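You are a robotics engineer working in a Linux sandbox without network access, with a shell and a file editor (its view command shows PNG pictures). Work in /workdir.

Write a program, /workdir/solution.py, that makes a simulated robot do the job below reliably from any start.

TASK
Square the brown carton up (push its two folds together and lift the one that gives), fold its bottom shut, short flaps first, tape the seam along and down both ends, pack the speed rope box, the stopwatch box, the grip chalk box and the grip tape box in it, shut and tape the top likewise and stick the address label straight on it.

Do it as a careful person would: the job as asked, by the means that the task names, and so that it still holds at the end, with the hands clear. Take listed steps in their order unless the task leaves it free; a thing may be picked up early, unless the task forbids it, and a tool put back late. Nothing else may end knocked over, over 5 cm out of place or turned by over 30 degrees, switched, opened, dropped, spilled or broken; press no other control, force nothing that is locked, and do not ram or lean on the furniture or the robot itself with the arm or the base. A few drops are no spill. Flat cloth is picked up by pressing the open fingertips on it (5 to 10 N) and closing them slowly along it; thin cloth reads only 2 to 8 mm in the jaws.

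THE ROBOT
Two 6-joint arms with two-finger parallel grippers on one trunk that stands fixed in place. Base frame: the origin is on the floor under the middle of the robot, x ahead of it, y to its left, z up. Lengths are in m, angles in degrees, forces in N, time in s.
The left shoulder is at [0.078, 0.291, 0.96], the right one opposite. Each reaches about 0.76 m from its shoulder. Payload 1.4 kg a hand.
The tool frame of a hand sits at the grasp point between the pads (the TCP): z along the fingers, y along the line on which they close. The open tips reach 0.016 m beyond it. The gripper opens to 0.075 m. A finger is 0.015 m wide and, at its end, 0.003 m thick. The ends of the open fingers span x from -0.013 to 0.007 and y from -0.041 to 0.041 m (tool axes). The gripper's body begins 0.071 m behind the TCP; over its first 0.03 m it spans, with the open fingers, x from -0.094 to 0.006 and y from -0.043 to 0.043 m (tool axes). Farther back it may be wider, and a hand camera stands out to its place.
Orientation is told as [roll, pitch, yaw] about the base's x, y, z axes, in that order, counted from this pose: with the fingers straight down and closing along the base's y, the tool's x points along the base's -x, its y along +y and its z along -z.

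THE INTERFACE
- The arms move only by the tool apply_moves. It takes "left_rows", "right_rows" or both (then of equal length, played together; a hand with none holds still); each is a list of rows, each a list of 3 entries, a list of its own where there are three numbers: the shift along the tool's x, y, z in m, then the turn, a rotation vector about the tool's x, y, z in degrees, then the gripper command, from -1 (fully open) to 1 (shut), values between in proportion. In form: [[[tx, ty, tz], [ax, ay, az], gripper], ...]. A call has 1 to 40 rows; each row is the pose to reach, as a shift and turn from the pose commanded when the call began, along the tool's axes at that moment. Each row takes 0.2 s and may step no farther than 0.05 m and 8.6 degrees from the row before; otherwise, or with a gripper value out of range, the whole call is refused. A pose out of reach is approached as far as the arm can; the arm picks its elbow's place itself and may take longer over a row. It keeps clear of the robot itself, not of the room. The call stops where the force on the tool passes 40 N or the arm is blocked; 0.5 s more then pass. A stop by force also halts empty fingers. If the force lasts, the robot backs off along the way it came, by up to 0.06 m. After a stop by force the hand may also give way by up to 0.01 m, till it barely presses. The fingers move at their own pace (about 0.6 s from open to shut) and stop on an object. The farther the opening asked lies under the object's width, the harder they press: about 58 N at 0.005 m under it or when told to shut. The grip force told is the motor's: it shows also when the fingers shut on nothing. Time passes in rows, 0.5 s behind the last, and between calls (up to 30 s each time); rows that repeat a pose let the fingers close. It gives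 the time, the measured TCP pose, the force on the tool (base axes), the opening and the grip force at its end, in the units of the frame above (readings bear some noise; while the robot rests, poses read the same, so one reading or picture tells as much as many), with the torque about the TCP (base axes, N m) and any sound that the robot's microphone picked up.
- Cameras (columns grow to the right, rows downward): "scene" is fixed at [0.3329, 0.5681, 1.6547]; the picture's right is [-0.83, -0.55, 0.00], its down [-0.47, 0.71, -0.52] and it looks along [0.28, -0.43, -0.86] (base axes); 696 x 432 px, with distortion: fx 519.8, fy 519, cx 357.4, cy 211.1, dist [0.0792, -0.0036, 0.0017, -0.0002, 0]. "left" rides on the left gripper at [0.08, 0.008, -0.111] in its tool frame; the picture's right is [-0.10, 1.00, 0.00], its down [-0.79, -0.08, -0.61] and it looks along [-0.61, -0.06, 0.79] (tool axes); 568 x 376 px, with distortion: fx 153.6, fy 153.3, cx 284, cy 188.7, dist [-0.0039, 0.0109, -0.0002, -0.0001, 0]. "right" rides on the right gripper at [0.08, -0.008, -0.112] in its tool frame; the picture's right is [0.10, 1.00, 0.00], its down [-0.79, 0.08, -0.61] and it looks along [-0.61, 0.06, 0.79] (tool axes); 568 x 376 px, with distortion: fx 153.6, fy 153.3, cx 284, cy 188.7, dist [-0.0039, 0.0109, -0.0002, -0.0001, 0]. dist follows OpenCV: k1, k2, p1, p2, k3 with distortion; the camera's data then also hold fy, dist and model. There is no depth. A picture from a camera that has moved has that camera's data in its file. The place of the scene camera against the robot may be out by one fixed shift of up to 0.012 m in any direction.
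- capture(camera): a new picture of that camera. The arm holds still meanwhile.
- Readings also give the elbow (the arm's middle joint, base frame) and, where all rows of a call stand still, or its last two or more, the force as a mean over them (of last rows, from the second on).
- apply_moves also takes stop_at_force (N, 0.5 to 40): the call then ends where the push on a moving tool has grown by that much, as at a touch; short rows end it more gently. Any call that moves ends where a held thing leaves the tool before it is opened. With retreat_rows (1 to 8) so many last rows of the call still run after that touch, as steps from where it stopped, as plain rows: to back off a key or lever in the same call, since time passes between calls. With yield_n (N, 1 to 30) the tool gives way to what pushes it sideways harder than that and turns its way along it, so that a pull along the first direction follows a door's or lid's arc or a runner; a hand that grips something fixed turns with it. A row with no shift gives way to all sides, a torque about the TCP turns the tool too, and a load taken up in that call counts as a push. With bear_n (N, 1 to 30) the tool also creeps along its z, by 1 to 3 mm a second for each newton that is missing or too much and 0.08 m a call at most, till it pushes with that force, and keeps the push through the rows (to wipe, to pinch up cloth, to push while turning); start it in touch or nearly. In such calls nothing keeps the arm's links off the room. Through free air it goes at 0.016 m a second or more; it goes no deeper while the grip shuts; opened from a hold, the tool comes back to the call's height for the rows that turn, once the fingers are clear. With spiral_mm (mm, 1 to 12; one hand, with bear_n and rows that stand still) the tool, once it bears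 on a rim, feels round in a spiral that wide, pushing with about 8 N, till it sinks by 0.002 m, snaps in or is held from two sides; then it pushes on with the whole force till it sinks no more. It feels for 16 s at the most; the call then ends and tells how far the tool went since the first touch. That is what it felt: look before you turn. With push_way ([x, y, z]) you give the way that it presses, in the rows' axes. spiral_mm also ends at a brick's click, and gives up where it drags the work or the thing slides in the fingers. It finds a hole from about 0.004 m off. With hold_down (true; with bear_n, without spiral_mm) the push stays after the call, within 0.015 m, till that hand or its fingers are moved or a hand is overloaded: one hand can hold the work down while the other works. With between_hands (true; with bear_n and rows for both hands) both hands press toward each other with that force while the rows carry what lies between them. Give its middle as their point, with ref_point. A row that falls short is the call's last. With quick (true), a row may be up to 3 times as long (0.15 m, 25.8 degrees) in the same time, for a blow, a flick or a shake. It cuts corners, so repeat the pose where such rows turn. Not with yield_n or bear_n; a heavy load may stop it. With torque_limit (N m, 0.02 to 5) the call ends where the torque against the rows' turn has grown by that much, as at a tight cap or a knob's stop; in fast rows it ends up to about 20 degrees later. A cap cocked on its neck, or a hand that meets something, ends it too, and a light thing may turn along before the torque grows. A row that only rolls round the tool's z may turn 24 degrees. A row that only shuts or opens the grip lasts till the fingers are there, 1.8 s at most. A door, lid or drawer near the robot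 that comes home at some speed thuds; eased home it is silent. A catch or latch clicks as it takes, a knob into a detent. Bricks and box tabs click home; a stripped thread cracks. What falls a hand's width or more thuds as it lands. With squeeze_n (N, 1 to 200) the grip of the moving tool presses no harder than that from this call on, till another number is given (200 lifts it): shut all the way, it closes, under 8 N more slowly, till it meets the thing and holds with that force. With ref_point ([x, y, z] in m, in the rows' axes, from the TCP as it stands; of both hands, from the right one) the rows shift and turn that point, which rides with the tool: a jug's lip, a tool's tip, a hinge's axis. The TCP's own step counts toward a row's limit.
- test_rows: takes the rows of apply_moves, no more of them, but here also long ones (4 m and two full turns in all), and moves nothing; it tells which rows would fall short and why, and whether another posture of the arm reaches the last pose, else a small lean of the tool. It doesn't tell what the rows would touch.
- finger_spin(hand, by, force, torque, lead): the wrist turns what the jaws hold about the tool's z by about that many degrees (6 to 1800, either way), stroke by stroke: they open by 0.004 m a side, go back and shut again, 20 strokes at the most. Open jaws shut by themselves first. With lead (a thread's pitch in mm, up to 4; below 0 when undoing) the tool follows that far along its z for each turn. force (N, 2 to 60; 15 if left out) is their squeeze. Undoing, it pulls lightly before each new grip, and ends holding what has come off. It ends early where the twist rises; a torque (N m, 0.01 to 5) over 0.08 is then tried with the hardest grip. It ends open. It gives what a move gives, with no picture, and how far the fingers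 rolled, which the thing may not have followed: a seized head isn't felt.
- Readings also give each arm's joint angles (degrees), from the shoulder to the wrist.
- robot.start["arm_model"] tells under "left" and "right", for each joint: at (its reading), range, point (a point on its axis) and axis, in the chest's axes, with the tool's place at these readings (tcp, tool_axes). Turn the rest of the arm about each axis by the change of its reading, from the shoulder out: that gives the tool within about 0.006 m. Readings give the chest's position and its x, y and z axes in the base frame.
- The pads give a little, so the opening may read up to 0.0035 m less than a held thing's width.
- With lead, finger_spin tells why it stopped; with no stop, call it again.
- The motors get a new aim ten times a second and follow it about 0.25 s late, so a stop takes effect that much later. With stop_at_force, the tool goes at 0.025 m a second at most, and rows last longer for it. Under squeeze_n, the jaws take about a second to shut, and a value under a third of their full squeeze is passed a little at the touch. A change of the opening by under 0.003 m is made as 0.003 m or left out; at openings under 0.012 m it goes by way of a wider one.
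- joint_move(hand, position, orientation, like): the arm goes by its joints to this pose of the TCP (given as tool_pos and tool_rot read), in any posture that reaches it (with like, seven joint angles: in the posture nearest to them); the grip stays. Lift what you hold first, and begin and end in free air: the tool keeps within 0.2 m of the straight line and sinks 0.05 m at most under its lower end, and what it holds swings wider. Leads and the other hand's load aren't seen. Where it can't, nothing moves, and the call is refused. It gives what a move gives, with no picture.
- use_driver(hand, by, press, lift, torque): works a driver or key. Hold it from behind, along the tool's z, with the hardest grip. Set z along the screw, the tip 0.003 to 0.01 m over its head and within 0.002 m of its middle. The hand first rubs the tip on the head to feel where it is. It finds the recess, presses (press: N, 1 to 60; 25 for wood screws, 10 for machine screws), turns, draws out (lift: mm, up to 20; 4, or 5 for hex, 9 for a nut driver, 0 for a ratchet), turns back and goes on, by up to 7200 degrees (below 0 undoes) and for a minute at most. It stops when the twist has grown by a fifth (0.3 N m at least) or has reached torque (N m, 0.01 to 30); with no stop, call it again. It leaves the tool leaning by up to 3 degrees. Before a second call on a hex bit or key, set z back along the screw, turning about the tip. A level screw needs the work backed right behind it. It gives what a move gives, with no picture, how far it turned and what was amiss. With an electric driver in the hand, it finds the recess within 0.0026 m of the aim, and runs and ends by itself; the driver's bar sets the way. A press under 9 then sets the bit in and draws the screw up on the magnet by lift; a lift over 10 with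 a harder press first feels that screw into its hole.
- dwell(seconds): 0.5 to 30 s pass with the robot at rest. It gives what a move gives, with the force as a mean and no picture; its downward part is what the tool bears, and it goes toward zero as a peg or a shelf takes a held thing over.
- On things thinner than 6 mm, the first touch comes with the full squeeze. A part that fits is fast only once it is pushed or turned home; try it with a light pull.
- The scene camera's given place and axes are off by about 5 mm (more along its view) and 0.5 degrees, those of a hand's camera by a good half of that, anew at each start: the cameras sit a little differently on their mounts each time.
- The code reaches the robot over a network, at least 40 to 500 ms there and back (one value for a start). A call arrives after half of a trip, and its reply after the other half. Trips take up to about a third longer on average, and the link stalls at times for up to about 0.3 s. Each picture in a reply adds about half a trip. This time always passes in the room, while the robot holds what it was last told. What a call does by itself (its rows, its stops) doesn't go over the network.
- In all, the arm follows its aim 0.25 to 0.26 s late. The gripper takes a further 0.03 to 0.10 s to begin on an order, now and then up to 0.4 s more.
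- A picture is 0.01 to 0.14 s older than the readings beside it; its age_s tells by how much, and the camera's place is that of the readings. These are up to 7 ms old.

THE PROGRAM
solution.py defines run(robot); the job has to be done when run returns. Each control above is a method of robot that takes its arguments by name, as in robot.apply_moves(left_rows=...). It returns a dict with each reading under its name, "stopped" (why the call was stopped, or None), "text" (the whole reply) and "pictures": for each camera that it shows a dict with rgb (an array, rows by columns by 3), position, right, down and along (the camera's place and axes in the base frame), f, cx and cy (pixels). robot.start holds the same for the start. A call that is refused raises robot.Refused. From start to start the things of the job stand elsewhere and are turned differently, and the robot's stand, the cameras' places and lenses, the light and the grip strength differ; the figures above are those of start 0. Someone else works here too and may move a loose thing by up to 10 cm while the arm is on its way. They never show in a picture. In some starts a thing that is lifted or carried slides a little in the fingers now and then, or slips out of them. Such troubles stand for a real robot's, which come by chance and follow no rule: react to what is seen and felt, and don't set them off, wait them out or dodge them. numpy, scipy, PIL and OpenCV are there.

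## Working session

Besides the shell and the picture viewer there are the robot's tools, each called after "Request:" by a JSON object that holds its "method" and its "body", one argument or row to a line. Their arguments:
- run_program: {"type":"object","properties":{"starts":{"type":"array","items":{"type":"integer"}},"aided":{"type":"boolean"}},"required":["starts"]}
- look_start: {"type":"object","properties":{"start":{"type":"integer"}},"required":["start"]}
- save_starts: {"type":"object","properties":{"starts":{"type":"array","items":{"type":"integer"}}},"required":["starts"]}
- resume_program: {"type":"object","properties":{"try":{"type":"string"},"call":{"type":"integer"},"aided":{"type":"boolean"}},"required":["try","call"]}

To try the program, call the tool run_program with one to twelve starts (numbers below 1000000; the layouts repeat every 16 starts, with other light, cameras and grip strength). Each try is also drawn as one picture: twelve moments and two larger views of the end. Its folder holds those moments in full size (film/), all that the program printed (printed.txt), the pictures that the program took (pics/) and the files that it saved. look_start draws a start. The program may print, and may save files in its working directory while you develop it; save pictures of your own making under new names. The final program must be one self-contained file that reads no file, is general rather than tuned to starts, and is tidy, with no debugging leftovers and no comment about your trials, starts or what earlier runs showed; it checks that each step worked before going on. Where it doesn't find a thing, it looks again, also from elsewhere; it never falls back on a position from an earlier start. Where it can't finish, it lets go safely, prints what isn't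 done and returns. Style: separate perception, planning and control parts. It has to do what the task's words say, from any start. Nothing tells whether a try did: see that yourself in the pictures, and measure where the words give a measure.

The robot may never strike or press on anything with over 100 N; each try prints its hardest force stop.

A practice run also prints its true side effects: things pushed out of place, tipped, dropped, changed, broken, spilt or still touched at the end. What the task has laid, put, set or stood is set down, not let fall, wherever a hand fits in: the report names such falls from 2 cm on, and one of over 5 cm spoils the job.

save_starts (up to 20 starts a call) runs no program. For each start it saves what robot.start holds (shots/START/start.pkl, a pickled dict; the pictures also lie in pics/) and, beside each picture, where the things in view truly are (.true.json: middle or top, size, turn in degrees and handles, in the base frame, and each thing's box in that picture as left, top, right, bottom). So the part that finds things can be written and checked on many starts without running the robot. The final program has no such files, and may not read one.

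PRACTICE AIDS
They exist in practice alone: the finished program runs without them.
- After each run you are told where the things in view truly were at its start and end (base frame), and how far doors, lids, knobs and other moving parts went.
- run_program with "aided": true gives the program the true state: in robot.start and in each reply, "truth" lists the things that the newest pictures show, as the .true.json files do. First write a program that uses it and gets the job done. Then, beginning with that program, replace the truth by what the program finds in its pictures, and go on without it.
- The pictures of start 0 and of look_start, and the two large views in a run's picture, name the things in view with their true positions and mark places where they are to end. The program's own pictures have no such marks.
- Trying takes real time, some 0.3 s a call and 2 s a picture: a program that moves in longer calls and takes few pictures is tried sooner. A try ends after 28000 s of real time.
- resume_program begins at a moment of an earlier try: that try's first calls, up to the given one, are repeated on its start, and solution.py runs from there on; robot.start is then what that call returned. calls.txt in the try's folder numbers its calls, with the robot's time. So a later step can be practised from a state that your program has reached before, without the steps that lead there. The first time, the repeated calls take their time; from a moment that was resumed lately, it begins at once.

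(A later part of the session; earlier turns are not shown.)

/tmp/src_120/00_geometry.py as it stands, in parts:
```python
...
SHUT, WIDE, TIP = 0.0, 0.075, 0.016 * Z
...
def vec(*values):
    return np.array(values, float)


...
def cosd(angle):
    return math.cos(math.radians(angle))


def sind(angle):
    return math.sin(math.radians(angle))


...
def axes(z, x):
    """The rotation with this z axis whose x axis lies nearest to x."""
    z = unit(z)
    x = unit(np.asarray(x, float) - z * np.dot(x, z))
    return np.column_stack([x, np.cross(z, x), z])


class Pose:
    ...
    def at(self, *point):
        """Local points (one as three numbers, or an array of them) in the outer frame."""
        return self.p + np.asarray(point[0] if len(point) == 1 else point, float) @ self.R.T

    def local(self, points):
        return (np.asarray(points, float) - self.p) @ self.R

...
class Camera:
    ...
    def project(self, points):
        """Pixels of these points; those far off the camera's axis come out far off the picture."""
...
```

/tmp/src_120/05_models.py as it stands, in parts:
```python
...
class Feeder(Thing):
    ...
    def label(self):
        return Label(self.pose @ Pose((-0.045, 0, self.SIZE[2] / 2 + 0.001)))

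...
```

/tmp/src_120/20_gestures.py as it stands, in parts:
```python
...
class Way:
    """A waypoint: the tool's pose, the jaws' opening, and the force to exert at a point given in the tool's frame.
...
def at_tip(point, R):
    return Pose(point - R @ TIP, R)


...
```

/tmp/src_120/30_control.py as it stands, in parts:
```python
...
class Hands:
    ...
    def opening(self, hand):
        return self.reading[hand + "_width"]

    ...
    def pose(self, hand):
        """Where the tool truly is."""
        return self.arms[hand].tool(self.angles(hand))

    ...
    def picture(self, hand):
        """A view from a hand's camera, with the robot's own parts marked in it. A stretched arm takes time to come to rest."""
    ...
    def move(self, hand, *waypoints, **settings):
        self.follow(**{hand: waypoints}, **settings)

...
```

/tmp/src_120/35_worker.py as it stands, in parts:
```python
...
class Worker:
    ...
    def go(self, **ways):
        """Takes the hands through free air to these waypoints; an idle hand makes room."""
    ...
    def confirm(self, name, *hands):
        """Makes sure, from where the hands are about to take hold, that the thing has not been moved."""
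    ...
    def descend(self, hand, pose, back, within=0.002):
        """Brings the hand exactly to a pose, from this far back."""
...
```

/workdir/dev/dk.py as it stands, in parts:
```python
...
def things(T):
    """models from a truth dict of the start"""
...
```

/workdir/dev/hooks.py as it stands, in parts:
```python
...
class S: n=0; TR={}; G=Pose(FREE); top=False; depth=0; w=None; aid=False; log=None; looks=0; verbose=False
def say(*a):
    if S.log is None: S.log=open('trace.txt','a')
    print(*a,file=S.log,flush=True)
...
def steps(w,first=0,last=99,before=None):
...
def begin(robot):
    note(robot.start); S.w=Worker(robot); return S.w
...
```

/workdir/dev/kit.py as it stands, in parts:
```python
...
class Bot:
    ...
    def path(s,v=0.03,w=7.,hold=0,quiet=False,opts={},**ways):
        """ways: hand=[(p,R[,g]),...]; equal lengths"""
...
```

View /workdir/v/b.png

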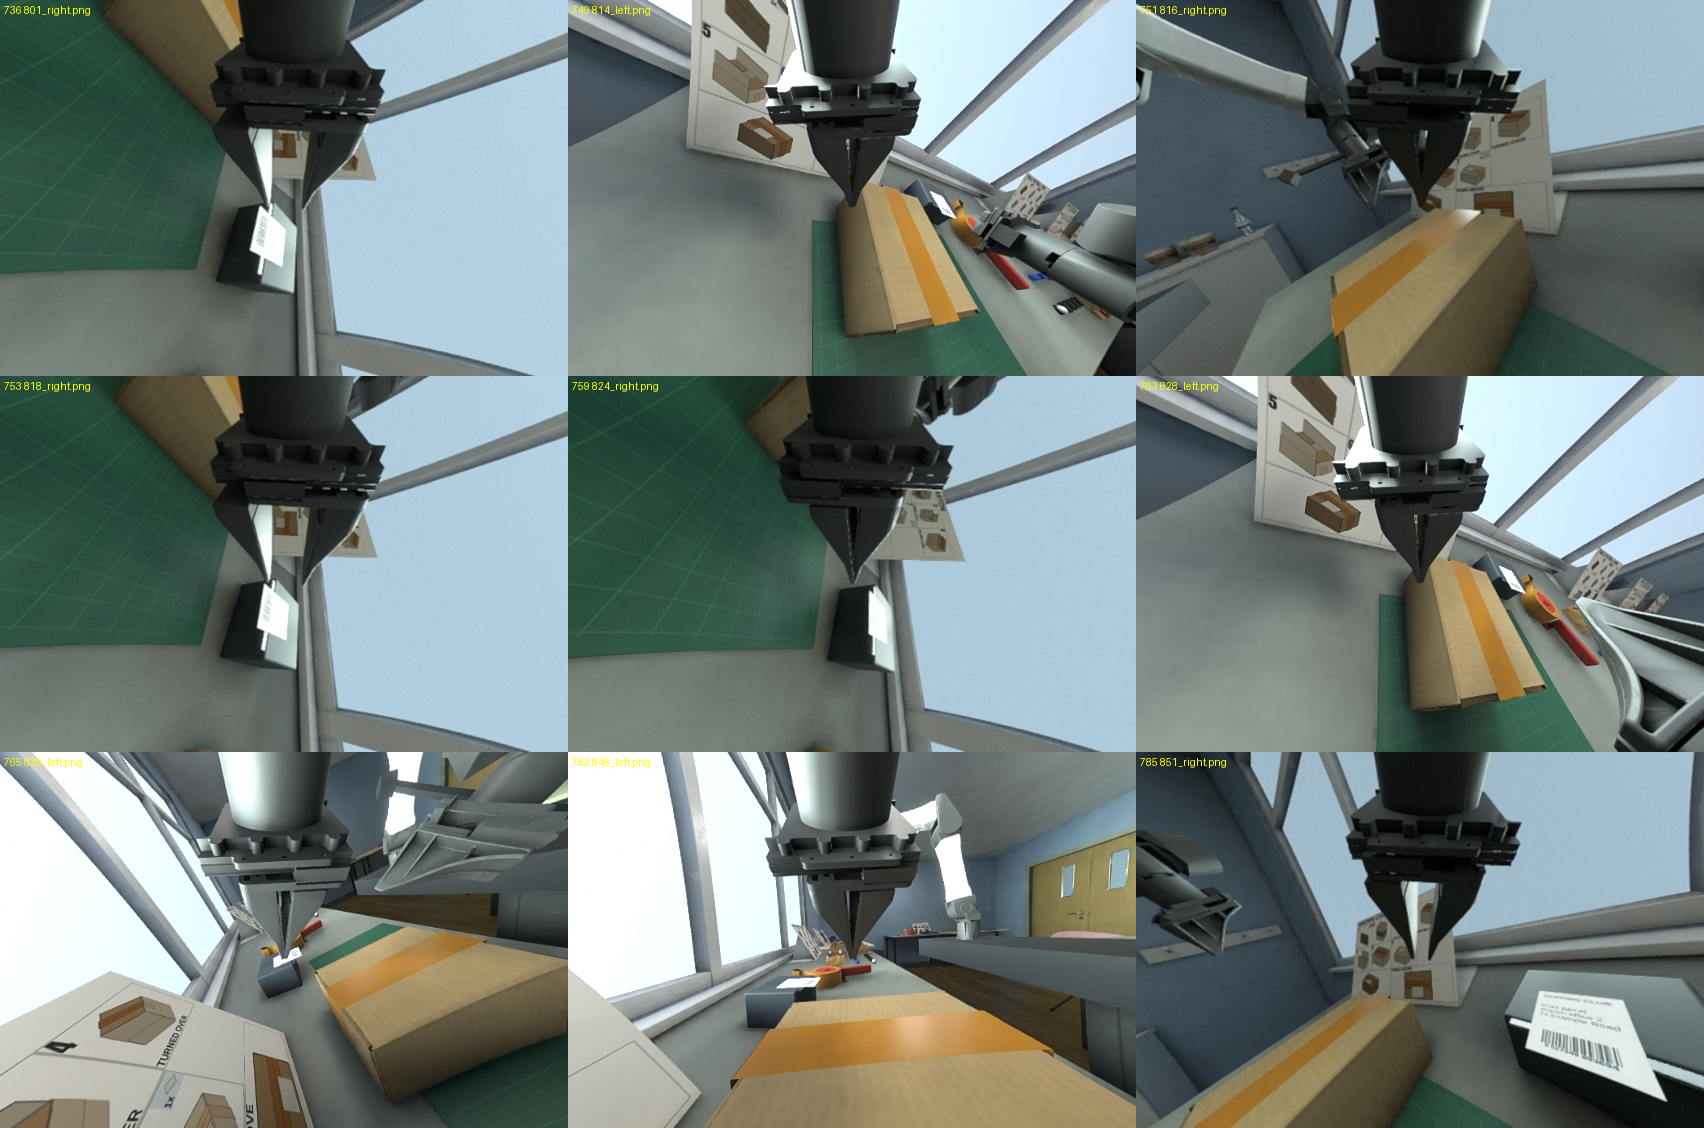

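View /workdir/v/a.png

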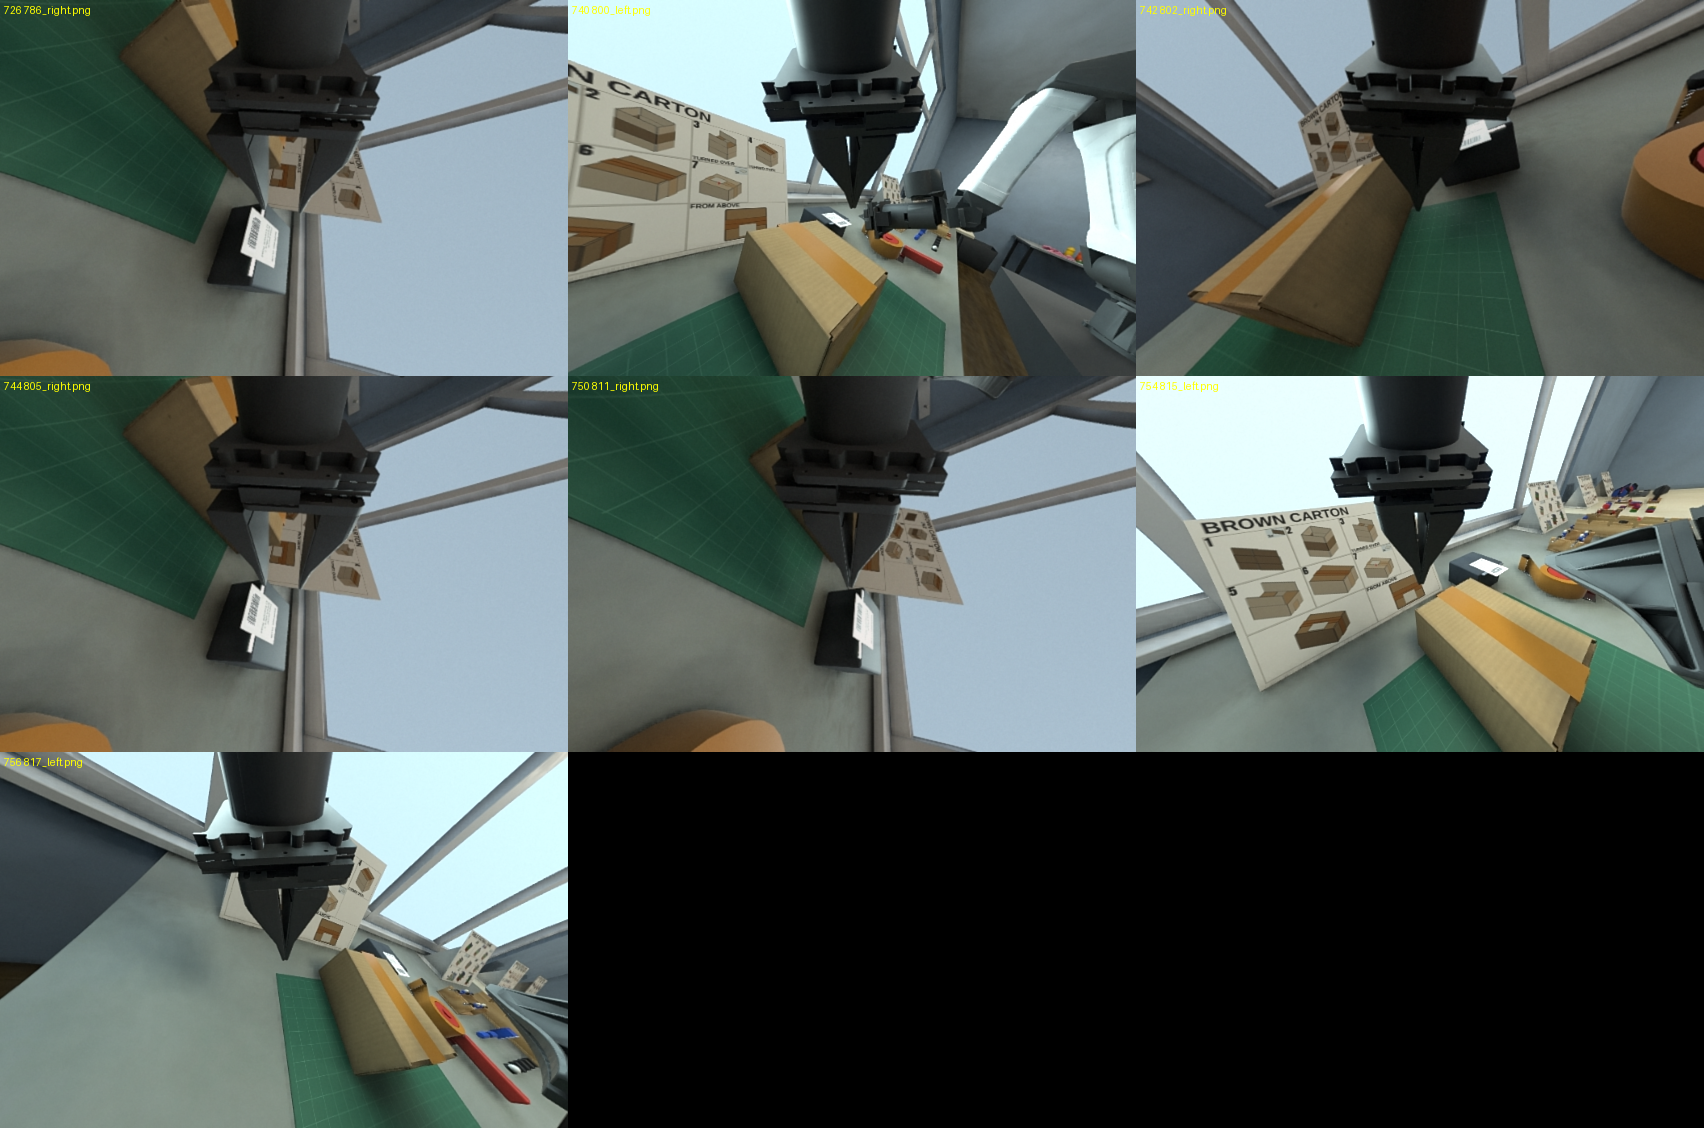

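```bash
cd /workdir/dev; grep -n "class Label" -A16 src/05_models.py; sed -n 336,357p src/20_gestures.py; sed -n 1,64p src/12_tracking.py; for r in 116_start88 116_start89 116_start85 116_start93 116_start90 112_start55 111_start40 111_start41; do n=$(grep -m1 " take_label" /workdir/runs/$r/trace.txt | awk '{print $1}'); [ -z "$n" ] && continue; echo $r; grep "feeder" /workdir/runs/$r/trace.txt | tail -1 | cut -c1-140; ./m.sh $((n+3)) $((n+9)) $r | grep take_la | tail -3 | cut -c1-100; done
```

```text
189:class Label(Thing):
190-    """The address label: x along its long side."""
191-
192-    SIZE, PLAY = vec(0.085, 0.06, 0.0004), (0.003, 0.003, 0.003, 4, 4, 2)
193-
194-    def blocks(self):
195-        return [Block(self.pose, self.SIZE, "white")]
196-
197-
198-class Feeder(Thing):
199-    """The label feeder with its label: x points away from the side on which the label stands out."""
200-
201-    SIZE, SUPPORT = vec(0.107, 0.117, 0.073), 0.15
202-
203-    def label(self):
204-        return Label(self.pose @ Pose((-0.045, 0, self.SIZE[2] / 2 + 0.001)))
205-
        if opening <= WIDE and height + width / 2 * abs(sind(roll)) <= box.size[2] - 0.006:
            grasp = at_tip(vec(0, 0, height - box.size[2] / 2), rz(twist + flip) @ rx(roll) @ from_rpy(0, -lean, 0))
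            holds.append((abs(lean) / 120 + (abs(roll) + abs(twist)) / 50, grasp, min(WIDE, opening + 0.01)))
    return sorted(holds, key=lambda hold: hold[0])


def box_drags(arm, box):
    """The side of a closed fingertip on a box's top, from all sides and with what each way costs.

    Leaning by over 45 degrees, the finger tends to slide; far from the middle, it tips the box."""
    outward = atand(*(box.pose.p - arm.base.p)[1::-1])
    for lean, turn, spin, share in itertools.product((30, 36, 40, 44, 49), range(-120, 121, 20), (90, -90), (0, 1)):
        out = rz(outward + turn) @ X
        to_edge = min(box.size[:2] / 2 / (abs(out @ box.pose.R)[:2] + 1e-6))
        point = box.pose.at(0, 0, box.size[2] / 2 + 0.002) - share * np.clip(to_edge - 0.019, 0, 0.015) * out
        R = rotation(lean * np.cross(out, Z)) @ from_rpy(0, 0, outward + turn + spin)
        yield lean / 60 + max(0, lean - 41) / 8 + 0.2 * share, box.pose.inverse() @ at_tip(point, R)


def label_grasp(incline):
    return at_tip(vec(-0.03, 0, 0), axes((cosd(incline), 0, -sind(incline)), -Y))



# =====================================================================================
# Perception: following the things through the job
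# =====================================================================================


def with_colours(thing, views, others):
    """The thing with its score taken against chance and raised by how well its colours fill it (`filled`)."""
    area, filled = colour_fill(thing.blocks(), views, others)
    bonus = (filled - 0.45 * area) / (0.012 if isinstance(thing, Carton) else 0.0048)
    return thing.but(score=thing.score - thing.chance + bonus, filled=filled / (area + 0.002))


def as_it_stands(thing, views, others):
    """The thing with a score for how well the views bear it out, just where it is."""
    edges = [Edges(view, thing.blocks(), others, 0.004) for view in views]
    offsets, weights = np.vstack([e.offsets for e in edges]), np.vstack([e.weights for e in edges])
    matched = match_edges(np.zeros(len(offsets)), offsets, weights, np.hypot(1.5, 2 * roughness(edges)))[0]
    return with_colours(thing.but(score=edge_score(matched), chance=chance_score(edges)), views, others)


def refit(thing, views, others, rounds=2):
    """The thing where the views show it, close to where it is taken to be."""
    return with_colours(fit(thing.varied, thing.freedoms(), views, others, 0.016, rounds), views, others)


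def doubted(thing, doubt):
    return thing.but(score=thing.score - doubt)


def seek_flaps(carton, views, others, flaps):
    """The carton with these upper flaps, each within its range, at the angles that suit the views best."""
    before = carton.upper
    for _ in range(2):
        for wall, (low, high) in flaps.items():
            angles = [before[wall], *np.linspace(low, high, 2 + int((high - low) / 8))]
            carton = max((doubted(as_it_stands(carton.folded({wall: angle}), views, others),
                                  min(abs(angle - before[wall]) / 8, 6))
                          for angle in angles), key=by_score)
        if abs(np.subtract(carton.upper, before)).max() < 20:
            break
    return carton


def recognise(guesses, views, known, extent, turns, flaps):
    """The best fit at one of the guesses or within an extent about the first; None if the views do not bear it out."""
    first, others = guesses[0], hulls(known)
    masked = [view.behind(others) for view in views]

    def tried(things, doubt):
        return [doubted(refit(thing, views, others, 1), doubt) for thing in things]

    fits = tried(guesses, 0) + tried(first.other_shapes(), 1)
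    for k, form in enumerate([first] + first.other_forms()):
        for place in search(form, masked, (extent, extent), np.arange(-turns, turns + 1, 6), places=2, each=2):
            fits += tried(place, 1 + 2 * k)
    fits += tried(max(fits, key=by_score).other_shapes(), 1)
    finalists = sorted(fits, key=by_score)[-3:]
    best = max((doubted(refit(found, views, others), 4 * (found.form != first.form)) for found in finalists), key=by_score)
    if flaps:
        best = refit(seek_flaps(best, views, others, flaps), views, others)
    return best if best.support > best.SUPPORT * (1.4 if len(views) == 1 else 0.9) and best.filled > 0.3 else None

116_start88
    ~729 label feeder 1v (0.624,-0.181,0.756) y-9 sup0.27 ERR -1,-0,-0 y0.9 t0 0.2s 
731 take_la:947 r [2 2 4] F[0 0 1] w29.9 | label[.589,-.188,.795] y-101.0 t0 [.461,-.019,.772] y178 
732 take_la:948 r [3 2 3] F[1 0 0] w2.1 | label[.589,-.188,.796] y-101.0 t0 [.461,-.019,.772] y178 t
733 take_la:949 r [2 1 5] F[0 0 0] | label[.498,-.173,.791] y-100.0 t32 [.461,-.019,.772] y178 t90 b
116_start85
    ~738 label feeder 1v (0.665,-0.256,0.756) y-17 sup0.31 ERR -0,-0,-0 y-0.1 t0 0.2s 
740 take_la:947 r [4 1 6] F[1 0 0] w30.0 | label[.619,-.237,.795] y-106.0 t0 [.452,-.045,.772] y-179
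741 take_la:948 r [1 -1 2] F[1 0 -1] w3.2 | label[.619,-.237,.796] y-106.0 t0 [.452,-.045,.772] y-17
742 take_la:949 r [2 4 5] F[-1 1 1] w.5 | label[.528,-.217,.791] y-107.0 t32 [.452,-.045,.772] y-179
116_start93
    ~811 label feeder 1v (0.652,-0.209,0.756) y-9 sup0.29 ERR -0,-2,-0 y-0.5 t0 0.2s 
813 take_la:947 r [3 -1 5] F[1 0 1] w30.0 | label[.62,-.181,.795] y-97.0 t0 [.463,-.032,.772] y-176 
814 take_la:948 r [0 -1 -1] F[1 0 -1] w2.0 | label[.623,-.182,.798] y-98.0 t0 [.463,-.032,.772] y-17
815 take_la:949 r [-2 -1 -1] F[-1 0 0] w.4 | label[.531,-.172,.798] y-98.0 t31 [.463,-.032,.772] y-1
116_start90
    ~787 label feeder 1v (0.786,-0.314,0.756) y-26 sup0.32 ERR -3,2,-0 y-0.1 t0 0.2s 
790 take_la:947 r [3 -1 4] F[0 0 1] w30.0 | label[.737,-.311,.795] y-117.0 t0 [.421,-.138,.772] y177
791 take_la:948 r [1 0 -6] F[2 -1 -2] | label[.737,-.311,.8] y-117.0 t0 [.421,-.138,.772] y177 t90 b
792 take_la:949 r [1 -1 3] F[0 0 0] | label[.656,-.268,.793] y-116.0 t31 [.421,-.138,.772] y177 t90 
112_start55
    ~686 label feeder 1v (0.661,-0.297,0.756) y-14 sup0.29 ERR -3,-1,-0 y0.6 t0 0.2s 
688 take_la:924 r [3 0 5] F[0 0 0] w30.1 | label[.627,-.277,.795] y-103.0 t0 [.469,-.097,.772] y-178
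689 take_la:925 r [1 1 4] F[0 0 0] w2.2 | label[.628,-.277,.795] y-103.0 t1 [.469,-.097,.772] y-178 
690 take_la:926 r [-2 0 0] F[-2 1 1] | label[.539,-.258,.797] y-103.0 t31 [.469,-.097,.772] y-178 t9
111_start40
    ~812 label feeder 1v (0.623,-0.181,0.756) y-9 sup0.28 ERR -2,-2,-0 y0.7 t0 0.2s 
814 take_la:888 r [3 3 4] F[0 0 1] w30.0 | label[.589,-.187,.795] y-101.0 t0 [.465,-.02,.772] y178 t
815 take_la:889 r [-2 3 -7] F[0 0 -2] w.3 | label[.594,-.188,.8] y-101.0 t0 [.465,-.02,.772] y178 t9
816 take_la:890 r [1 1 3] F[-1 0 1] w.3 | label[.498,-.17,.793] y-100.0 t32 [.465,-.02,.772] y178 t9
111_start41
    ~743 label feeder 1v (0.625,-0.259,0.756) y1 sup0.26 ERR -2,-2,-0 y0.2 t0 0.2s 
745 take_la:888 r [4 0 6] F[1 0 0] w29.9 | label[.586,-.26,.795] y-90.0 t0 [.467,-.135,.772] y-180 t
746 take_la:889 r [-1 0 0] F[0 0 0] w2.3 | label[.588,-.26,.797] y-90.0 t0 [.467,-.135,.772] y-180 t
747 take_la:890 r [-2 0 -3] F[0 0 -1] | label[.494,-.263,.8] y-91.0 t30 [.467,-.135,.772] y-180 t90 
```

```bash
cd /workdir/dev; grep -n "def true_thing" -A22 hooks.py | cut -c1-200; sed -n 60,125p hooks.py | cut -c1-260; grep -n "def label_place" -A16 src/20_gestures.py; grep -n "def lookout" -A32 src/25_planning.py
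```

```text
70:def true_thing(name,est,T,G,top):
71-    if name=='carton': return true_carton(est,T,G,top)
72-    t=T.get({'tape gun':'red tape gun','label feeder':'address label'}.get(name,name))
73-    if t is None: return None
74-    P=G@Pose(t['centre'],rz(t['yaw']))
75-    if name=='label feeder': P=P@Pose(FREE,rz(90))@Pose((0.044,0,-0.0385))
76-    if name=='address label': P=P@Pose(FREE,rz(90))
77-    if name in Box.KINDS or name=='address label':
78-        if abs(wrap(P.yaw-est.pose.yaw))>90: P=P@Pose(FREE,rz(180))
79-    if name in Box.KINDS:
80-        size=Box.KINDS[name][1]; form=0 if not 60<t['tilt']<120 else 2 if abs(t['centre'][2]-0.721-size[0]/2)<0.004 else 1; est=est.but(size=size[Box.FORMS[form]],form=form)
81-    return est.but(pose=P,tilt=t['tilt'])
82-def tell(t):
83-    s=f"({t.pose.p[0]:.3f},{t.pose.p[1]:.3f},{t.pose.p[2]:.3f}) y{t.pose.yaw:.0f}"
84-    if isinstance(t,Carton): s+=f" zz{t.pose.R[2,2]:.1f} sh{t.shear:.0f} up["+' '.join(f'{a:.0f}' for a in t.upper)+']'
85-    return s
86-def compare(f,t):
87-    if t is None: return 'no truth'
88-    d=(f.pose.p-t.pose.p)*1e3; r=rotvec(f.pose.R@t.pose.R.T); s=f"ERR {d[0]:.0f},{d[1]:.0f},{d[2]:.0f} y{r[2]:.1f} t{np.hypot(*r[:2]):.0f}"
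89-    if isinstance(f,Carton): s+=f" sh{f.shear-t.shear:.0f} up["+' '.join(f'{a-b:.0f}' for a,b in zip(f.upper,t.upper))+']'
90-    elif t.tilt: s+=f' TILT {t.tilt}'
91-    if isinstance(f,Box) and (f.size!=t.size).any(): s+=' WRONGFORM'
92-    return s
        c=Carton(Pose(est.pose.p+x[:3],rotation(x[3:]*500)@R0),shear); r=[]
        for w,e,t in fl:
            h=c.hinge(w); r+=[*(h.at(Z*c.HINGE[w]*(e-1))-G.at(t['pivot'])),*(0.05*(-e*h.R[:,0]-G.R@t['axis']))]
        return r
    best=min(((least_squares(res,np.zeros(6),args=(R0,)),R0) for R0 in (est.pose.R,rx(90)@est.pose.R,ry(90)@est.pose.R)),key=lambda a:a[0].cost); x,R0=best[0].x,best[1]
    up=[np.nan]*4; lo=[np.nan]*4
    for w,e,t in fl: (up if e>0 else lo)[w]=t['now']
    c=Carton(Pose(est.pose.p+x[:3],rotation(x[3:]*500)@R0),shear,up,lo)
    if top: m=lambda a:[a[2],a[1],a[0],a[3]]; c=Carton(c.pose@Pose(FREE,ry(180)),180-shear,m(lo),m(up))
    return c.but(res=np.sqrt(2*best[0].cost/len(fl)))
def true_thing(name,est,T,G,top):
    if name=='carton': return true_carton(est,T,G,top)
    t=T.get({'tape gun':'red tape gun','label feeder':'address label'}.get(name,name))
    if t is None: return None
    P=G@Pose(t['centre'],rz(t['yaw']))
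    if name=='label feeder': P=P@Pose(FREE,rz(90))@Pose((0.044,0,-0.0385))
    if name=='address label': P=P@Pose(FREE,rz(90))
    if name in Box.KINDS or name=='address label':
        if abs(wrap(P.yaw-est.pose.yaw))>90: P=P@Pose(FREE,rz(180))
    if name in Box.KINDS:
        size=Box.KINDS[name][1]; form=0 if not 60<t['tilt']<120 else 2 if abs(t['centre'][2]-0.721-size[0]/2)<0.004 else 1; est=est.but(size=size[Box.FORMS[form]],form=form)
    return est.but(pose=P,tilt=t['tilt'])
def tell(t):
    s=f"({t.pose.p[0]:.3f},{t.pose.p[1]:.3f},{t.pose.p[2]:.3f}) y{t.pose.yaw:.0f}"
    if isinstance(t,Carton): s+=f" zz{t.pose.R[2,2]:.1f} sh{t.shear:.0f} up["+' '.join(f'{a:.0f}' for a in t.upper)+']'
    return s
def compare(f,t):
    if t is None: return 'no truth'
    d=(f.pose.p-t.pose.p)*1e3; r=rotvec(f.pose.R@t.pose.R.T); s=f"ERR {d[0]:.0f},{d[1]:.0f},{d[2]:.0f} y{r[2]:.1f} t{np.hypot(*r[:2]):.0f}"
    if isinstance(f,Carton): s+=f" sh{f.shear-t.shear:.0f} up["+' '.join(f'{a-b:.0f}' for a,b in zip(f.upper,t.upper))+']'
    elif t.tilt: s+=f' TILT {t.tilt}'
    if isinstance(f,Box) and (f.size!=t.size).any(): s+=' WRONGFORM'
    return s
def dump(kind,*a):
    os.makedirs('looks',exist_ok=True)
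    def strip(o):
        if isinstance(o,View): o=copy.copy(o); o.cache={}
        return [strip(x) for x in o] if type(o) is list else o
    open(f'looks/{S.n:04}_{kind}.pkl','wb').write(zlib.compress(pickle.dumps(([strip(x) for x in a],fresh_all(),S.G,S.top)),1))
def fresh_all(): return {k:t for k,t in S.TR.items() if t['n']>=S.moved}
S.moved=0
_send=Hands.send
def send(s,*a):
    try: return _send(s,*a)
    finally:
        if any(s.push[h].any() for h in HANDS) or S.w and (S.w.cargo or S.w.pinching): S.moved=S.n
Hands.send=send
def load(f): return pickle.loads(zlib.decompress(open(f,'rb').read()))
_identify=sol.recognise
def identify(guesses,views,*a):
    F=sys._getframe(1)
    if F.f_code.co_name!='look': return _identify(guesses,views,*a)
    name=F.f_locals['name']; t0=time.process_time(); f=_identify(guesses,views,*a); dump('id',name,list(guesses),views,*a)
    T=fresh_all(); t=true_thing(name,f or guesses[0],T,S.G,S.top)
    say(' '*S.depth+f"  ~{S.n} {name} {len(views)}v",'NOT FOUND' if f is None else f"{tell(f)} sup{f.support:.2f} {compare(f,t)}",f'{time.process_time()-t0:.1f}s','' if f or not t else 'true '+tell(t))
    if S.aid and t is not None:
        g=f or guesses[0]
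        if name=='carton': t=t.but(upper=tuple(b if np.isnan(a) else min(a,90) for a,b in zip(t.upper,g.upper)),lower=g.lower,pose=g.put(*t.pose.p[:2],g.pose.yaw-rotvec(g.pose.R@t.pose.R.T)[2]).pose)
        return t
    return f
sol.recognise=identify
_cargo=Worker.check_cargo
def check_cargo(w,hand,views):
    c=w.cargo[hand]; tool=w.hands.pose(hand); before=c.thing; dump('cargo',c.name,c.thing,tool,views,w.in_sight(c.name))
    try:
        g=_cargo(w,hand,views); t=S.aid and true_gun_in_hand(w)
419:def label_place(carton):
420-    """On the near long flap, with its long side along the seam."""
421-    return carton.pose @ Pose((0, -0.038, 0.05))
422-
423-
424-def label_shown(carton):
425-    """Over its place, with its face toward the left hand."""
426-    return label_place(carton) @ Pose(0.09 * Z, ry(30) @ rx(-45))
427-
428-
429-def label_press(place, x=0.025, y=0.0):
430-    return Way(at_tip(place.at(x, y, 0), axes((0, -sind(50), -cosd(50)), -Z)), SHUT, FREE, loose=True)
243:    def lookout(self, limb, other, lens, points, hiding, seen_from, facing=None):
244-        """The posture that shows these points best, past the hiding blocks and from elsewhere than the places seen from.
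245-
246-        They may be of a surface that is facing some way."""
247-        arm, lens, beside, hiding = limb.arm, copy.copy(lens), other.balls(), Blocks(hiding)
248-
249-        def worth(angles):
250-            lens.pose = arm.tool(angles) @ arm.mount
251-            rays = points - lens.pose.p
252-            distances = np.linalg.norm(rays, axis=1)
253-            rays, centres = rays / distances[:, None], beside[:, :3] - lens.pose.p
254-            along = rays @ centres.T
255-            behind_arm = ((centres ** 2).sum(1) - along ** 2 < beside[:, 3] ** 2) & (along > 0) & (along < distances[:, None])
256-            seen = lens.shows(points) & ~behind_arm.any(1) & (hiding.hits(lens.pose.p, rays).min(0, initial=9) > distances)
257-            novelty = min([1.0] + [np.linalg.norm(lens.pose.p - place) / 0.2 for place in seen_from])
258-            fullness = np.minimum(1, 0.25 / distances) * (1 if facing is None else np.maximum(0, -rays @ facing))
259-            return (seen * fullness).mean() * (0.2 + 0.8 * novelty) - abs(angles - limb.angles).max() / 600
260-
261-        obstacles, table = self.obstacles(), self.table()
262-        for angles in sorted(LOOKOUTS + [limb.angles], key=worth, reverse=True):
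263-            balls = limb.at(angles).balls()
264-            if angles is limb.angles or min(clearance(balls, obstacles), clearance(balls, table) - 0.03, apart(balls, beside),
265-                                            arm.margin(angles) / 200) > 0.04:
266-                return angles
```

```bash
cd /workdir/dev; cat > lab.py <<'E'
from hooks import *
def raw(w,tag):
    h=w.hands; v=h.picture('right'); t=S.TR['address label']; tip=S.L.pose.local(h.pose('right').at(TIP))
    px=v.project(h.pose('right').at(TIP)[None])[0] if hasattr(v,'project') else None
    say(tag,S.n,'w%.1f'%(h.opening('right')*1e3),'tip',np.round(tip*1e3,1),'label',np.round(S.L.pose.local(S.G.at(np.array(t['centre'])))*1e3,1),'yaw',t['yaw'],'t',t['tilt'],t.get('size'))
def attempt(w,depth,incline,high=0.0,squeeze=15,pull=True):
    hands,back=w.hands,-w.things["label feeder"].pose.R[:,0]
    def taking(label):
        g=at_tip(vec(-0.0425+depth,0,high),axes((cosd(incline),0,-sind(incline)),-Y))
        return [Way(label.pose@g+label.pose.R@(-far,0,up),SHUT) for far,up in ((0,0),(0.02,0.003),(0.05,0.008),(0.09,0.02))]
    say('== depth',depth,'incline',incline,'high',high,'squeeze',squeeze)
    w.go(right=Way(taking(w.things["label feeder"].label())[0].pose,0.03)+(0.05*back+0.06*Z))
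    S.L=label=w.confirm("label feeder","right").label(); at,*away=taking(label)
    w.descend("right",at.pose,0.04*back); raw(w,'at')
    try:
        hands.move('right',Way(jaws=SHUT),rest=6,keeps=-1,options={'squeeze_n':squeeze}); raw(w,'shut')
        hands.move('right',Way(),rest=3,keeps=-1); raw(w,'wait')
        hands.move('right',away[0],speed=0.03,rest=2,keeps=-1); raw(w,'away1')
        hands.move('right',*away[1:],speed=0.03,rest=2,keeps=-1); raw(w,'away')
    except Failed as e: say('FAILED',e)
    return S.L.pose.local(S.G.at(np.array(S.TR['address label']['centre'])))[0]<-0.03
E
cat > /workdir/solution.py <<'E'
import sys; sys.path.insert(0,'/workdir/dev')
from lab import *
def run(robot):
    w=begin(robot); steps(w,0,1)
    for depth in (0.0125,0.0125,0.021):
        if attempt(w,depth,25): break
E
sed -n 1,50p hooks.py | cut -c1-220
```

```text
"""tracing, checkpoints and truth for real runs. solution.py: from hooks import *; def run(robot): full(robot)"""
import sys,zlib,inspect,traceback; sys.path.insert(0,'/workdir/dev')
from dk import *
from sv import gauge
from scipy.optimize import least_squares
class S: n=0; TR={}; G=Pose(FREE); top=False; depth=0; w=None; aid=False; log=None; looks=0; verbose=False
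def say(*a):
    if S.log is None: S.log=open('trace.txt','a')
    print(*a,file=S.log,flush=True)
def note(o):
    for t in o.get('truth',[]): S.TR[t['name'].replace('brown carton','C')]=dict(t,n=S.n)
def exerted(self, hand):
    """The force that the tool exerts, from how far the joints are held back."""
    arm, angles = self.arms[hand], self.angles(hand)
    told = Arm(hand).solve(self.sent[hand]) - self.lead[hand] - self.trim[hand]
    torque = self.STIFFNESS * (told - self.readings(hand)) - self.torques(hand, angles, np.zeros(6))
    J = arm.jacobian(angles)
    at_tip = J[:3] + np.cross(J[3:].T, arm.tool(angles).R @ TIP).T
    weight = 1 / (self.STIFFNESS * self.FRICTION + self.LOAD_FRICTION * abs(arm.weight(angles)))
    return np.linalg.lstsq(at_tip.T * weight[:, None], torque * weight, rcond=None)[0]
Hands.exerted=exerted
_call=Hands.call
def call(s,control,**k):
    try: o=_call(s,control,**k)
    except s.robot.Refused as e: S.n+=1; say('   !! REFUSED',S.n,control,e); raise
    S.n+=1; note(o)
    extra=[l for l in o["text"].split("\n") if l and not l.startswith(('left_','right_','chest','clock','taken','stops so far')) and 'joints allow' not in l]
    if extra or o.get('stopped'): say('   !!',S.n,control,o.get('stopped'),str(extra)[:300])
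    if control=='apply_moves':
        f=sys._getframe(1)
        while f and not f.f_code.co_filename.endswith('40_skills.py'): f=f.f_back
        who=f'{f.f_code.co_name}:{f.f_lineno}' if f else '?'
        with open('moves.txt','a') as g:
            print(S.n,f"{s.reading['clock']:.0f}s",who,*[f"{h[0]} lag{np.round(s.lag(h)*1e3).astype(int)} F{np.round(s.exerted(h)).astype(int)} w{s.opening(h)*1e3:.1f}" for h in HANDS if h+'_rows' in k],brief(),file=g)
    return o
Hands.call=call
def fresh(): return {k:t for k,t in S.TR.items() if t['n']==S.n}
def true_gun_in_hand(w):
    t=fresh().get('red tape gun'); c=w and w.cargo.get('right')
    if not t or not c or c.name!='tape gun': return None
    tool=w.hands.pose('right'); P=tool@c.thing.pose; a,b=P.local(S.G.at(t['centre'])),P.local(S.G.at(t['handles'][0])); d=a-b
    return c.thing.but(pose=c.thing.pose@Pose((a[0]+0.002,0,a[2]-0.002),ry(-atand(d[2],d[0]))))
def gun_text():
    g=true_gun_in_hand(S.w)
    if not g: return ''
    d=GUN_TAPING_GRASP@g.pose if abs(g.pose.R[1,1]-GUN_TAPING_GRASP.R[1,1])<1 else GUN_CARRYING_GRASP@g.pose
    return f" gun{np.round((d.at(GUN_TAPING_GRASP.p)-GUN_TAPING_GRASP.p)*1e3).astype(int)} r{rotvec(d.R)[1]:.0f} t{fresh()['red tape gun']['tilt']} "
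def brief():
    T=fresh(); c=T.get('C')
    l=T.get('address label'); l=f"label{l['centre']} y{l['yaw']} t{l['tilt']} " if l and S.top and S.w and ('address label' in S.w.things or 'label' in str(inspect.stack(0)[4:9])) else ''
```

Request:
{"method": "run_program", "body": {
  "starts": [120,121],
  "aided": true
}}

```text
start 120: the program ran to its end; ended at 127 s after 51 calls; force stops 0; side effects: pp label is still touched; picture: runs/121_start120/film.png
truly, at the start (base frame, m): brown carton middle [0.39, 0.089, 0.724], turned -19.0 degrees; speed rope box middle [0.444, 0.363, 0.738], turned 121.0 degrees; brown carton inside top [0.377, 0.049, 0.8], turned -19.0 degrees; stopwatch box middle [0.288, 0.41, 0.734], turned 177.0 degrees; grip chalk box middle [0.266, 0.265, 0.738], turned -44.0 degrees; grip tape box middle [0.566, 0.263, 0.737], turned -171.0 degrees; address label middle [0.589, -0.187, 0.795], turned -101.0 degrees; red tape gun middle [0.516, -0.394, 0.749], turned 14.0 degrees; brown carton left top flap middle [0.393, 0.175, 0.73], turned to 0.0 degrees (shut 90.0, open 0.0); game ball middle [0.305, -0.665, 0.733], turned 90.0 degrees; brown carton front top flap middle [0.418, 0.171, 0.724], turned to 0.0 degrees (shut 90.0, open 0.0); brown carton left wall middle [0.367, 0.097, 0.73], turned to 2.0 degrees (shut 90.0, open 0.0); rod grip middle [0.395, -0.692, 0.73], turned -32.0 degrees; bearing clip middle [0.305, -0.729, 0.729], turned -90.0 degrees; label feeder middle [0.629, -0.195, 0.757], turned -101.0 degrees; brown carton left bottom flap middle [0.34, 0.019, 0.73], turned to 0.0 degrees (shut 90.0, open 0.0)
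truly, at the end (base frame, m): speed rope box middle [0.444, 0.363, 0.738], turned 121.0 degrees; brown carton inside top [0.377, 0.049, 0.8], turned -19.0 degrees; stopwatch box middle [0.288, 0.41, 0.734], turned 177.0 degrees; grip chalk box middle [0.266, 0.265, 0.738], turned -44.0 degrees; grip tape box middle [0.566, 0.263, 0.737], turned -171.0 degrees; address label middle [0.497, -0.169, 0.792], turned -99.0 degrees; brown carton back bottom flap middle [0.504, -0.041, 0.733], turned to 0.0 degrees (shut 90.0, open 0.0); brown carton right bottom flap middle [0.529, -0.046, 0.726], turned to -0.0 degrees (shut 90.0, open 0.0); label feeder middle [0.629, -0.195, 0.757], turned -101.0 degrees; brown carton front bottom flap middle [0.363, 0.007, 0.724], turned to 0.0 degrees (shut 90.0, open 0.0); brown carton left bottom flap middle [0.34, 0.019, 0.73], turned to 0.0 degrees (shut 90.0, open 0.0); brown carton back wall middle [0.532, 0.041, 0.733], turned to 178.0 degrees (shut 90.0, open 0.0); red tape gun middle [0.516, -0.394, 0.749], turned 14.0 degrees; brown carton left wall middle [0.367, 0.097, 0.73], turned to 2.0 degrees (shut 90.0, open 0.0); brown carton back top flap middle [0.56, 0.122, 0.733], turned to 0.0 degrees (shut 90.0, open 0.0); brown carton front top flap middle [0.418, 0.171, 0.724], turned to 0.0 degrees (shut 90.0, open 0.0)
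truly, parts that move: brown carton left top flap turns from 90 (shut) to 0 (open) degrees: 0 at the start, 0 to 0 on the way, 0 at the end; brown carton front top flap turns from 90 (shut) to 0 (open) degrees: 0 at the start, 0 to 0 on the way, 0 at the end; brown carton left wall turns from 90 (shut) to 0 (open) degrees: 2 at the start, 2 to 2 on the way, 2 at the end; brown carton left bottom flap turns from 90 (shut) to 0 (open) degrees: 0 at the start, 0 to 0 on the way, 0 at the end; brown carton back top flap turns from 90 (shut) to 0 (open) degrees: 0 at the start, 0 to 0 on the way, 0 at the end; brown carton back bottom flap turns from 90 (shut) to 0 (open) degrees: 0 at the start, 0 to 0 on the way, 0 at the end; brown carton front bottom flap turns from 90 (shut) to 0 (open) degrees: 0 at the start, 0 to 0 on the way, 0 at the end; brown carton back wall turns from 90 (shut) to 0 (open) degrees: 178 at the start, 178 to 178 on the way, 178 at the end
DONE

start 121: the program ran to its end; ended at 106 s after 51 calls; force stops 0; side effects: pp label is still touched; picture: runs/121_start121/film.png
truly, at the start (base frame, m): brown carton middle [0.385, 0.005, 0.724], turned -90.0 degrees; speed rope box middle [0.447, 0.346, 0.738], turned 101.0 degrees; brown carton inside top [0.343, 0.005, 0.8], turned -90.0 degrees; stopwatch box middle [0.315, 0.2, 0.734], turned 3.0 degrees; grip chalk box middle [0.476, 0.181, 0.738], turned 15.0 degrees; grip tape box middle [0.598, 0.126, 0.737], turned -85.0 degrees; address label middle [0.586, -0.26, 0.795], turned -90.0 degrees; red tape gun middle [0.414, -0.426, 0.749], turned 10.0 degrees; brown carton right bottom flap middle [0.303, -0.17, 0.726], turned to -0.0 degrees (shut 90.0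, open 0.0); game ball middle [0.305, -0.715, 0.733], turned 90.0 degrees; brown carton right wall middle [0.385, -0.17, 0.726], turned to 2.0 degrees (shut 90.0, open 0.0); brown carton back bottom flap middle [0.299, -0.145, 0.733], turned to 0.0 degrees (shut 90.0, open 0.0); brown carton back wall middle [0.385, -0.145, 0.733], turned to 178.0 degrees (shut 90.0, open 0.0); rod grip middle [0.395, -0.742, 0.73], turned -32.0 degrees; brown carton back top flap middle [0.471, -0.145, 0.733], turned to 0.0 degrees (shut 90.0, open 0.0); bearing clip middle [0.305, -0.779, 0.729], turned -90.0 degrees
truly, at the end (base frame, m): brown carton middle [0.385, 0.005, 0.724], turned -90.0 degrees; speed rope box middle [0.447, 0.346, 0.738], turned 101.0 degrees; stopwatch box middle [0.315, 0.2, 0.734], turned 3.0 degrees; grip chalk box middle [0.476, 0.181, 0.738], turned 15.0 degrees; grip tape box middle [0.598, 0.126, 0.737], turned -85.0 degrees; address label middle [0.495, -0.265, 0.8], turned -93.0 degrees; brown carton right top flap middle [0.468, -0.17, 0.726], turned to -0.0 degrees (shut 90.0, open 0.0); brown carton right wall middle [0.385, -0.17, 0.726], turned to 2.0 degrees (shut 90.0, open 0.0); brown carton back top flap middle [0.471, -0.145, 0.733], turned to 0.0 degrees (shut 90.0, open 0.0); brown carton back wall middle [0.385, -0.145, 0.733], turned to 178.0 degrees (shut 90.0, open 0.0); red tape gun middle [0.414, -0.426, 0.749], turned 10.0 degrees; label feeder middle [0.626, -0.26, 0.757], turned -90.0 degrees; brown carton right bottom flap middle [0.303, -0.17, 0.726], turned to -0.0 degrees (shut 90.0, open 0.0); brown carton back bottom flap middle [0.299, -0.145, 0.733], turned to 0.0 degrees (shut 90.0, open 0.0); brown carton front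 top flap middle [0.471, 0.005, 0.724], turned to 0.0 degrees (shut 90.0, open 0.0); brown carton left top flap middle [0.467, 0.03, 0.73], turned to 0.0 degrees (shut 90.0, open 0.0)
truly, parts that move: brown carton right bottom flap turns from 90 (shut) to 0 (open) degrees: -0 at the start, -0 to -0 on the way, -0 at the end; brown carton right wall turns from 90 (shut) to 0 (open) degrees: 2 at the start, 2 to 2 on the way, 2 at the end; brown carton back bottom flap turns from 90 (shut) to 0 (open) degrees: 0 at the start, 0 to 0 on the way, 0 at the end; brown carton back wall turns from 90 (shut) to 0 (open) degrees: 178 at the start, 178 to 178 on the way, 178 at the end; brown carton back top flap turns from 90 (shut) to 0 (open) degrees: 0 at the start, 0 to 0 on the way, 0 at the end; brown carton left wall turns from 90 (shut) to 0 (open) degrees: 2 at the start, 2 to 2 on the way, 2 at the end; brown carton left bottom flap turns from 90 (shut) to 0 (open) degrees: 0 at the start, 0 to 0 on the way, 0 at the end; brown carton left top flap turns from 90 (shut) to 0 (open) degrees: 0 at the start, 0 to 0 on the way, 0 at the end
DONE
```

```bash
cd /workdir/runs; for d in 121_start120 121_start121; do sed -n '/end$/,$p' $d/trace.txt | cut -c1-190; done
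```

```text
38 end
== depth 0.0125 incline 25 high 0.0 squeeze 15
  ~40 label feeder 1v (0.624,-0.182,0.756) y-9 sup0.30 ERR -2,-2,-0 y0.5 t0 0.1s 
at 43 w30.4 tip [-33.4  -3.2  -5.2] label [2.5 3.  1. ] yaw -101.0 t 0 [0.06, 0.085, 0.0]
shut 45 w0.3 tip [-29.7  -2.4   7.3] label [4.6 2.4 7. ] yaw -100.0 t 0 [0.06, 0.085, 0.0]
wait 47 w0.3 tip [-29.5  -2.2   7.4] label [4.4 3.4 7. ] yaw -101.0 t 0 [0.06, 0.085, 0.0]
away1 49 w0.3 tip [-49.5  -0.2   2.8] label [-17.1   4.5   7. ] yaw -100.0 t 27 [0.06, 0.085, 0.0]
away 51 w0.3 tip [-121.9   -0.3   16.1] label [-91.3   4.   -2. ] yaw -99.0 t 32 [0.06, 0.085, 0.0]
38 end
== depth 0.0125 incline 25 high 0.0 squeeze 15
  ~40 label feeder 1v (0.626,-0.257,0.756) y1 sup0.26 ERR -1,-1,-0 y0.6 t0 0.2s 
at 43 w30.3 tip [-34.2   0.5  -5.5] label [2.4 1.3 1. ] yaw -90.0 t 0 [0.06, 0.085, 0.0]
shut 45 w0.0 tip [-27.1   1.4   6.5] label [7.4 0.3 7. ] yaw -93.0 t 1 [0.06, 0.085, 0.0]
wait 47 w0.0 tip [-27.3   1.3   6. ] label [7.4 0.3 7. ] yaw -93.0 t 1 [0.06, 0.085, 0.0]
away1 49 w0.0 tip [-49.2   0.5   4.2] label [-16.6  -3.5   6. ] yaw -93.0 t 21 [0.06, 0.085, 0.0]
away 51 w0.0 tip [-119.    -0.3   22. ] label [-88.6  -2.7   6. ] yaw -93.0 t 30 [0.06, 0.085, 0.0]
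```

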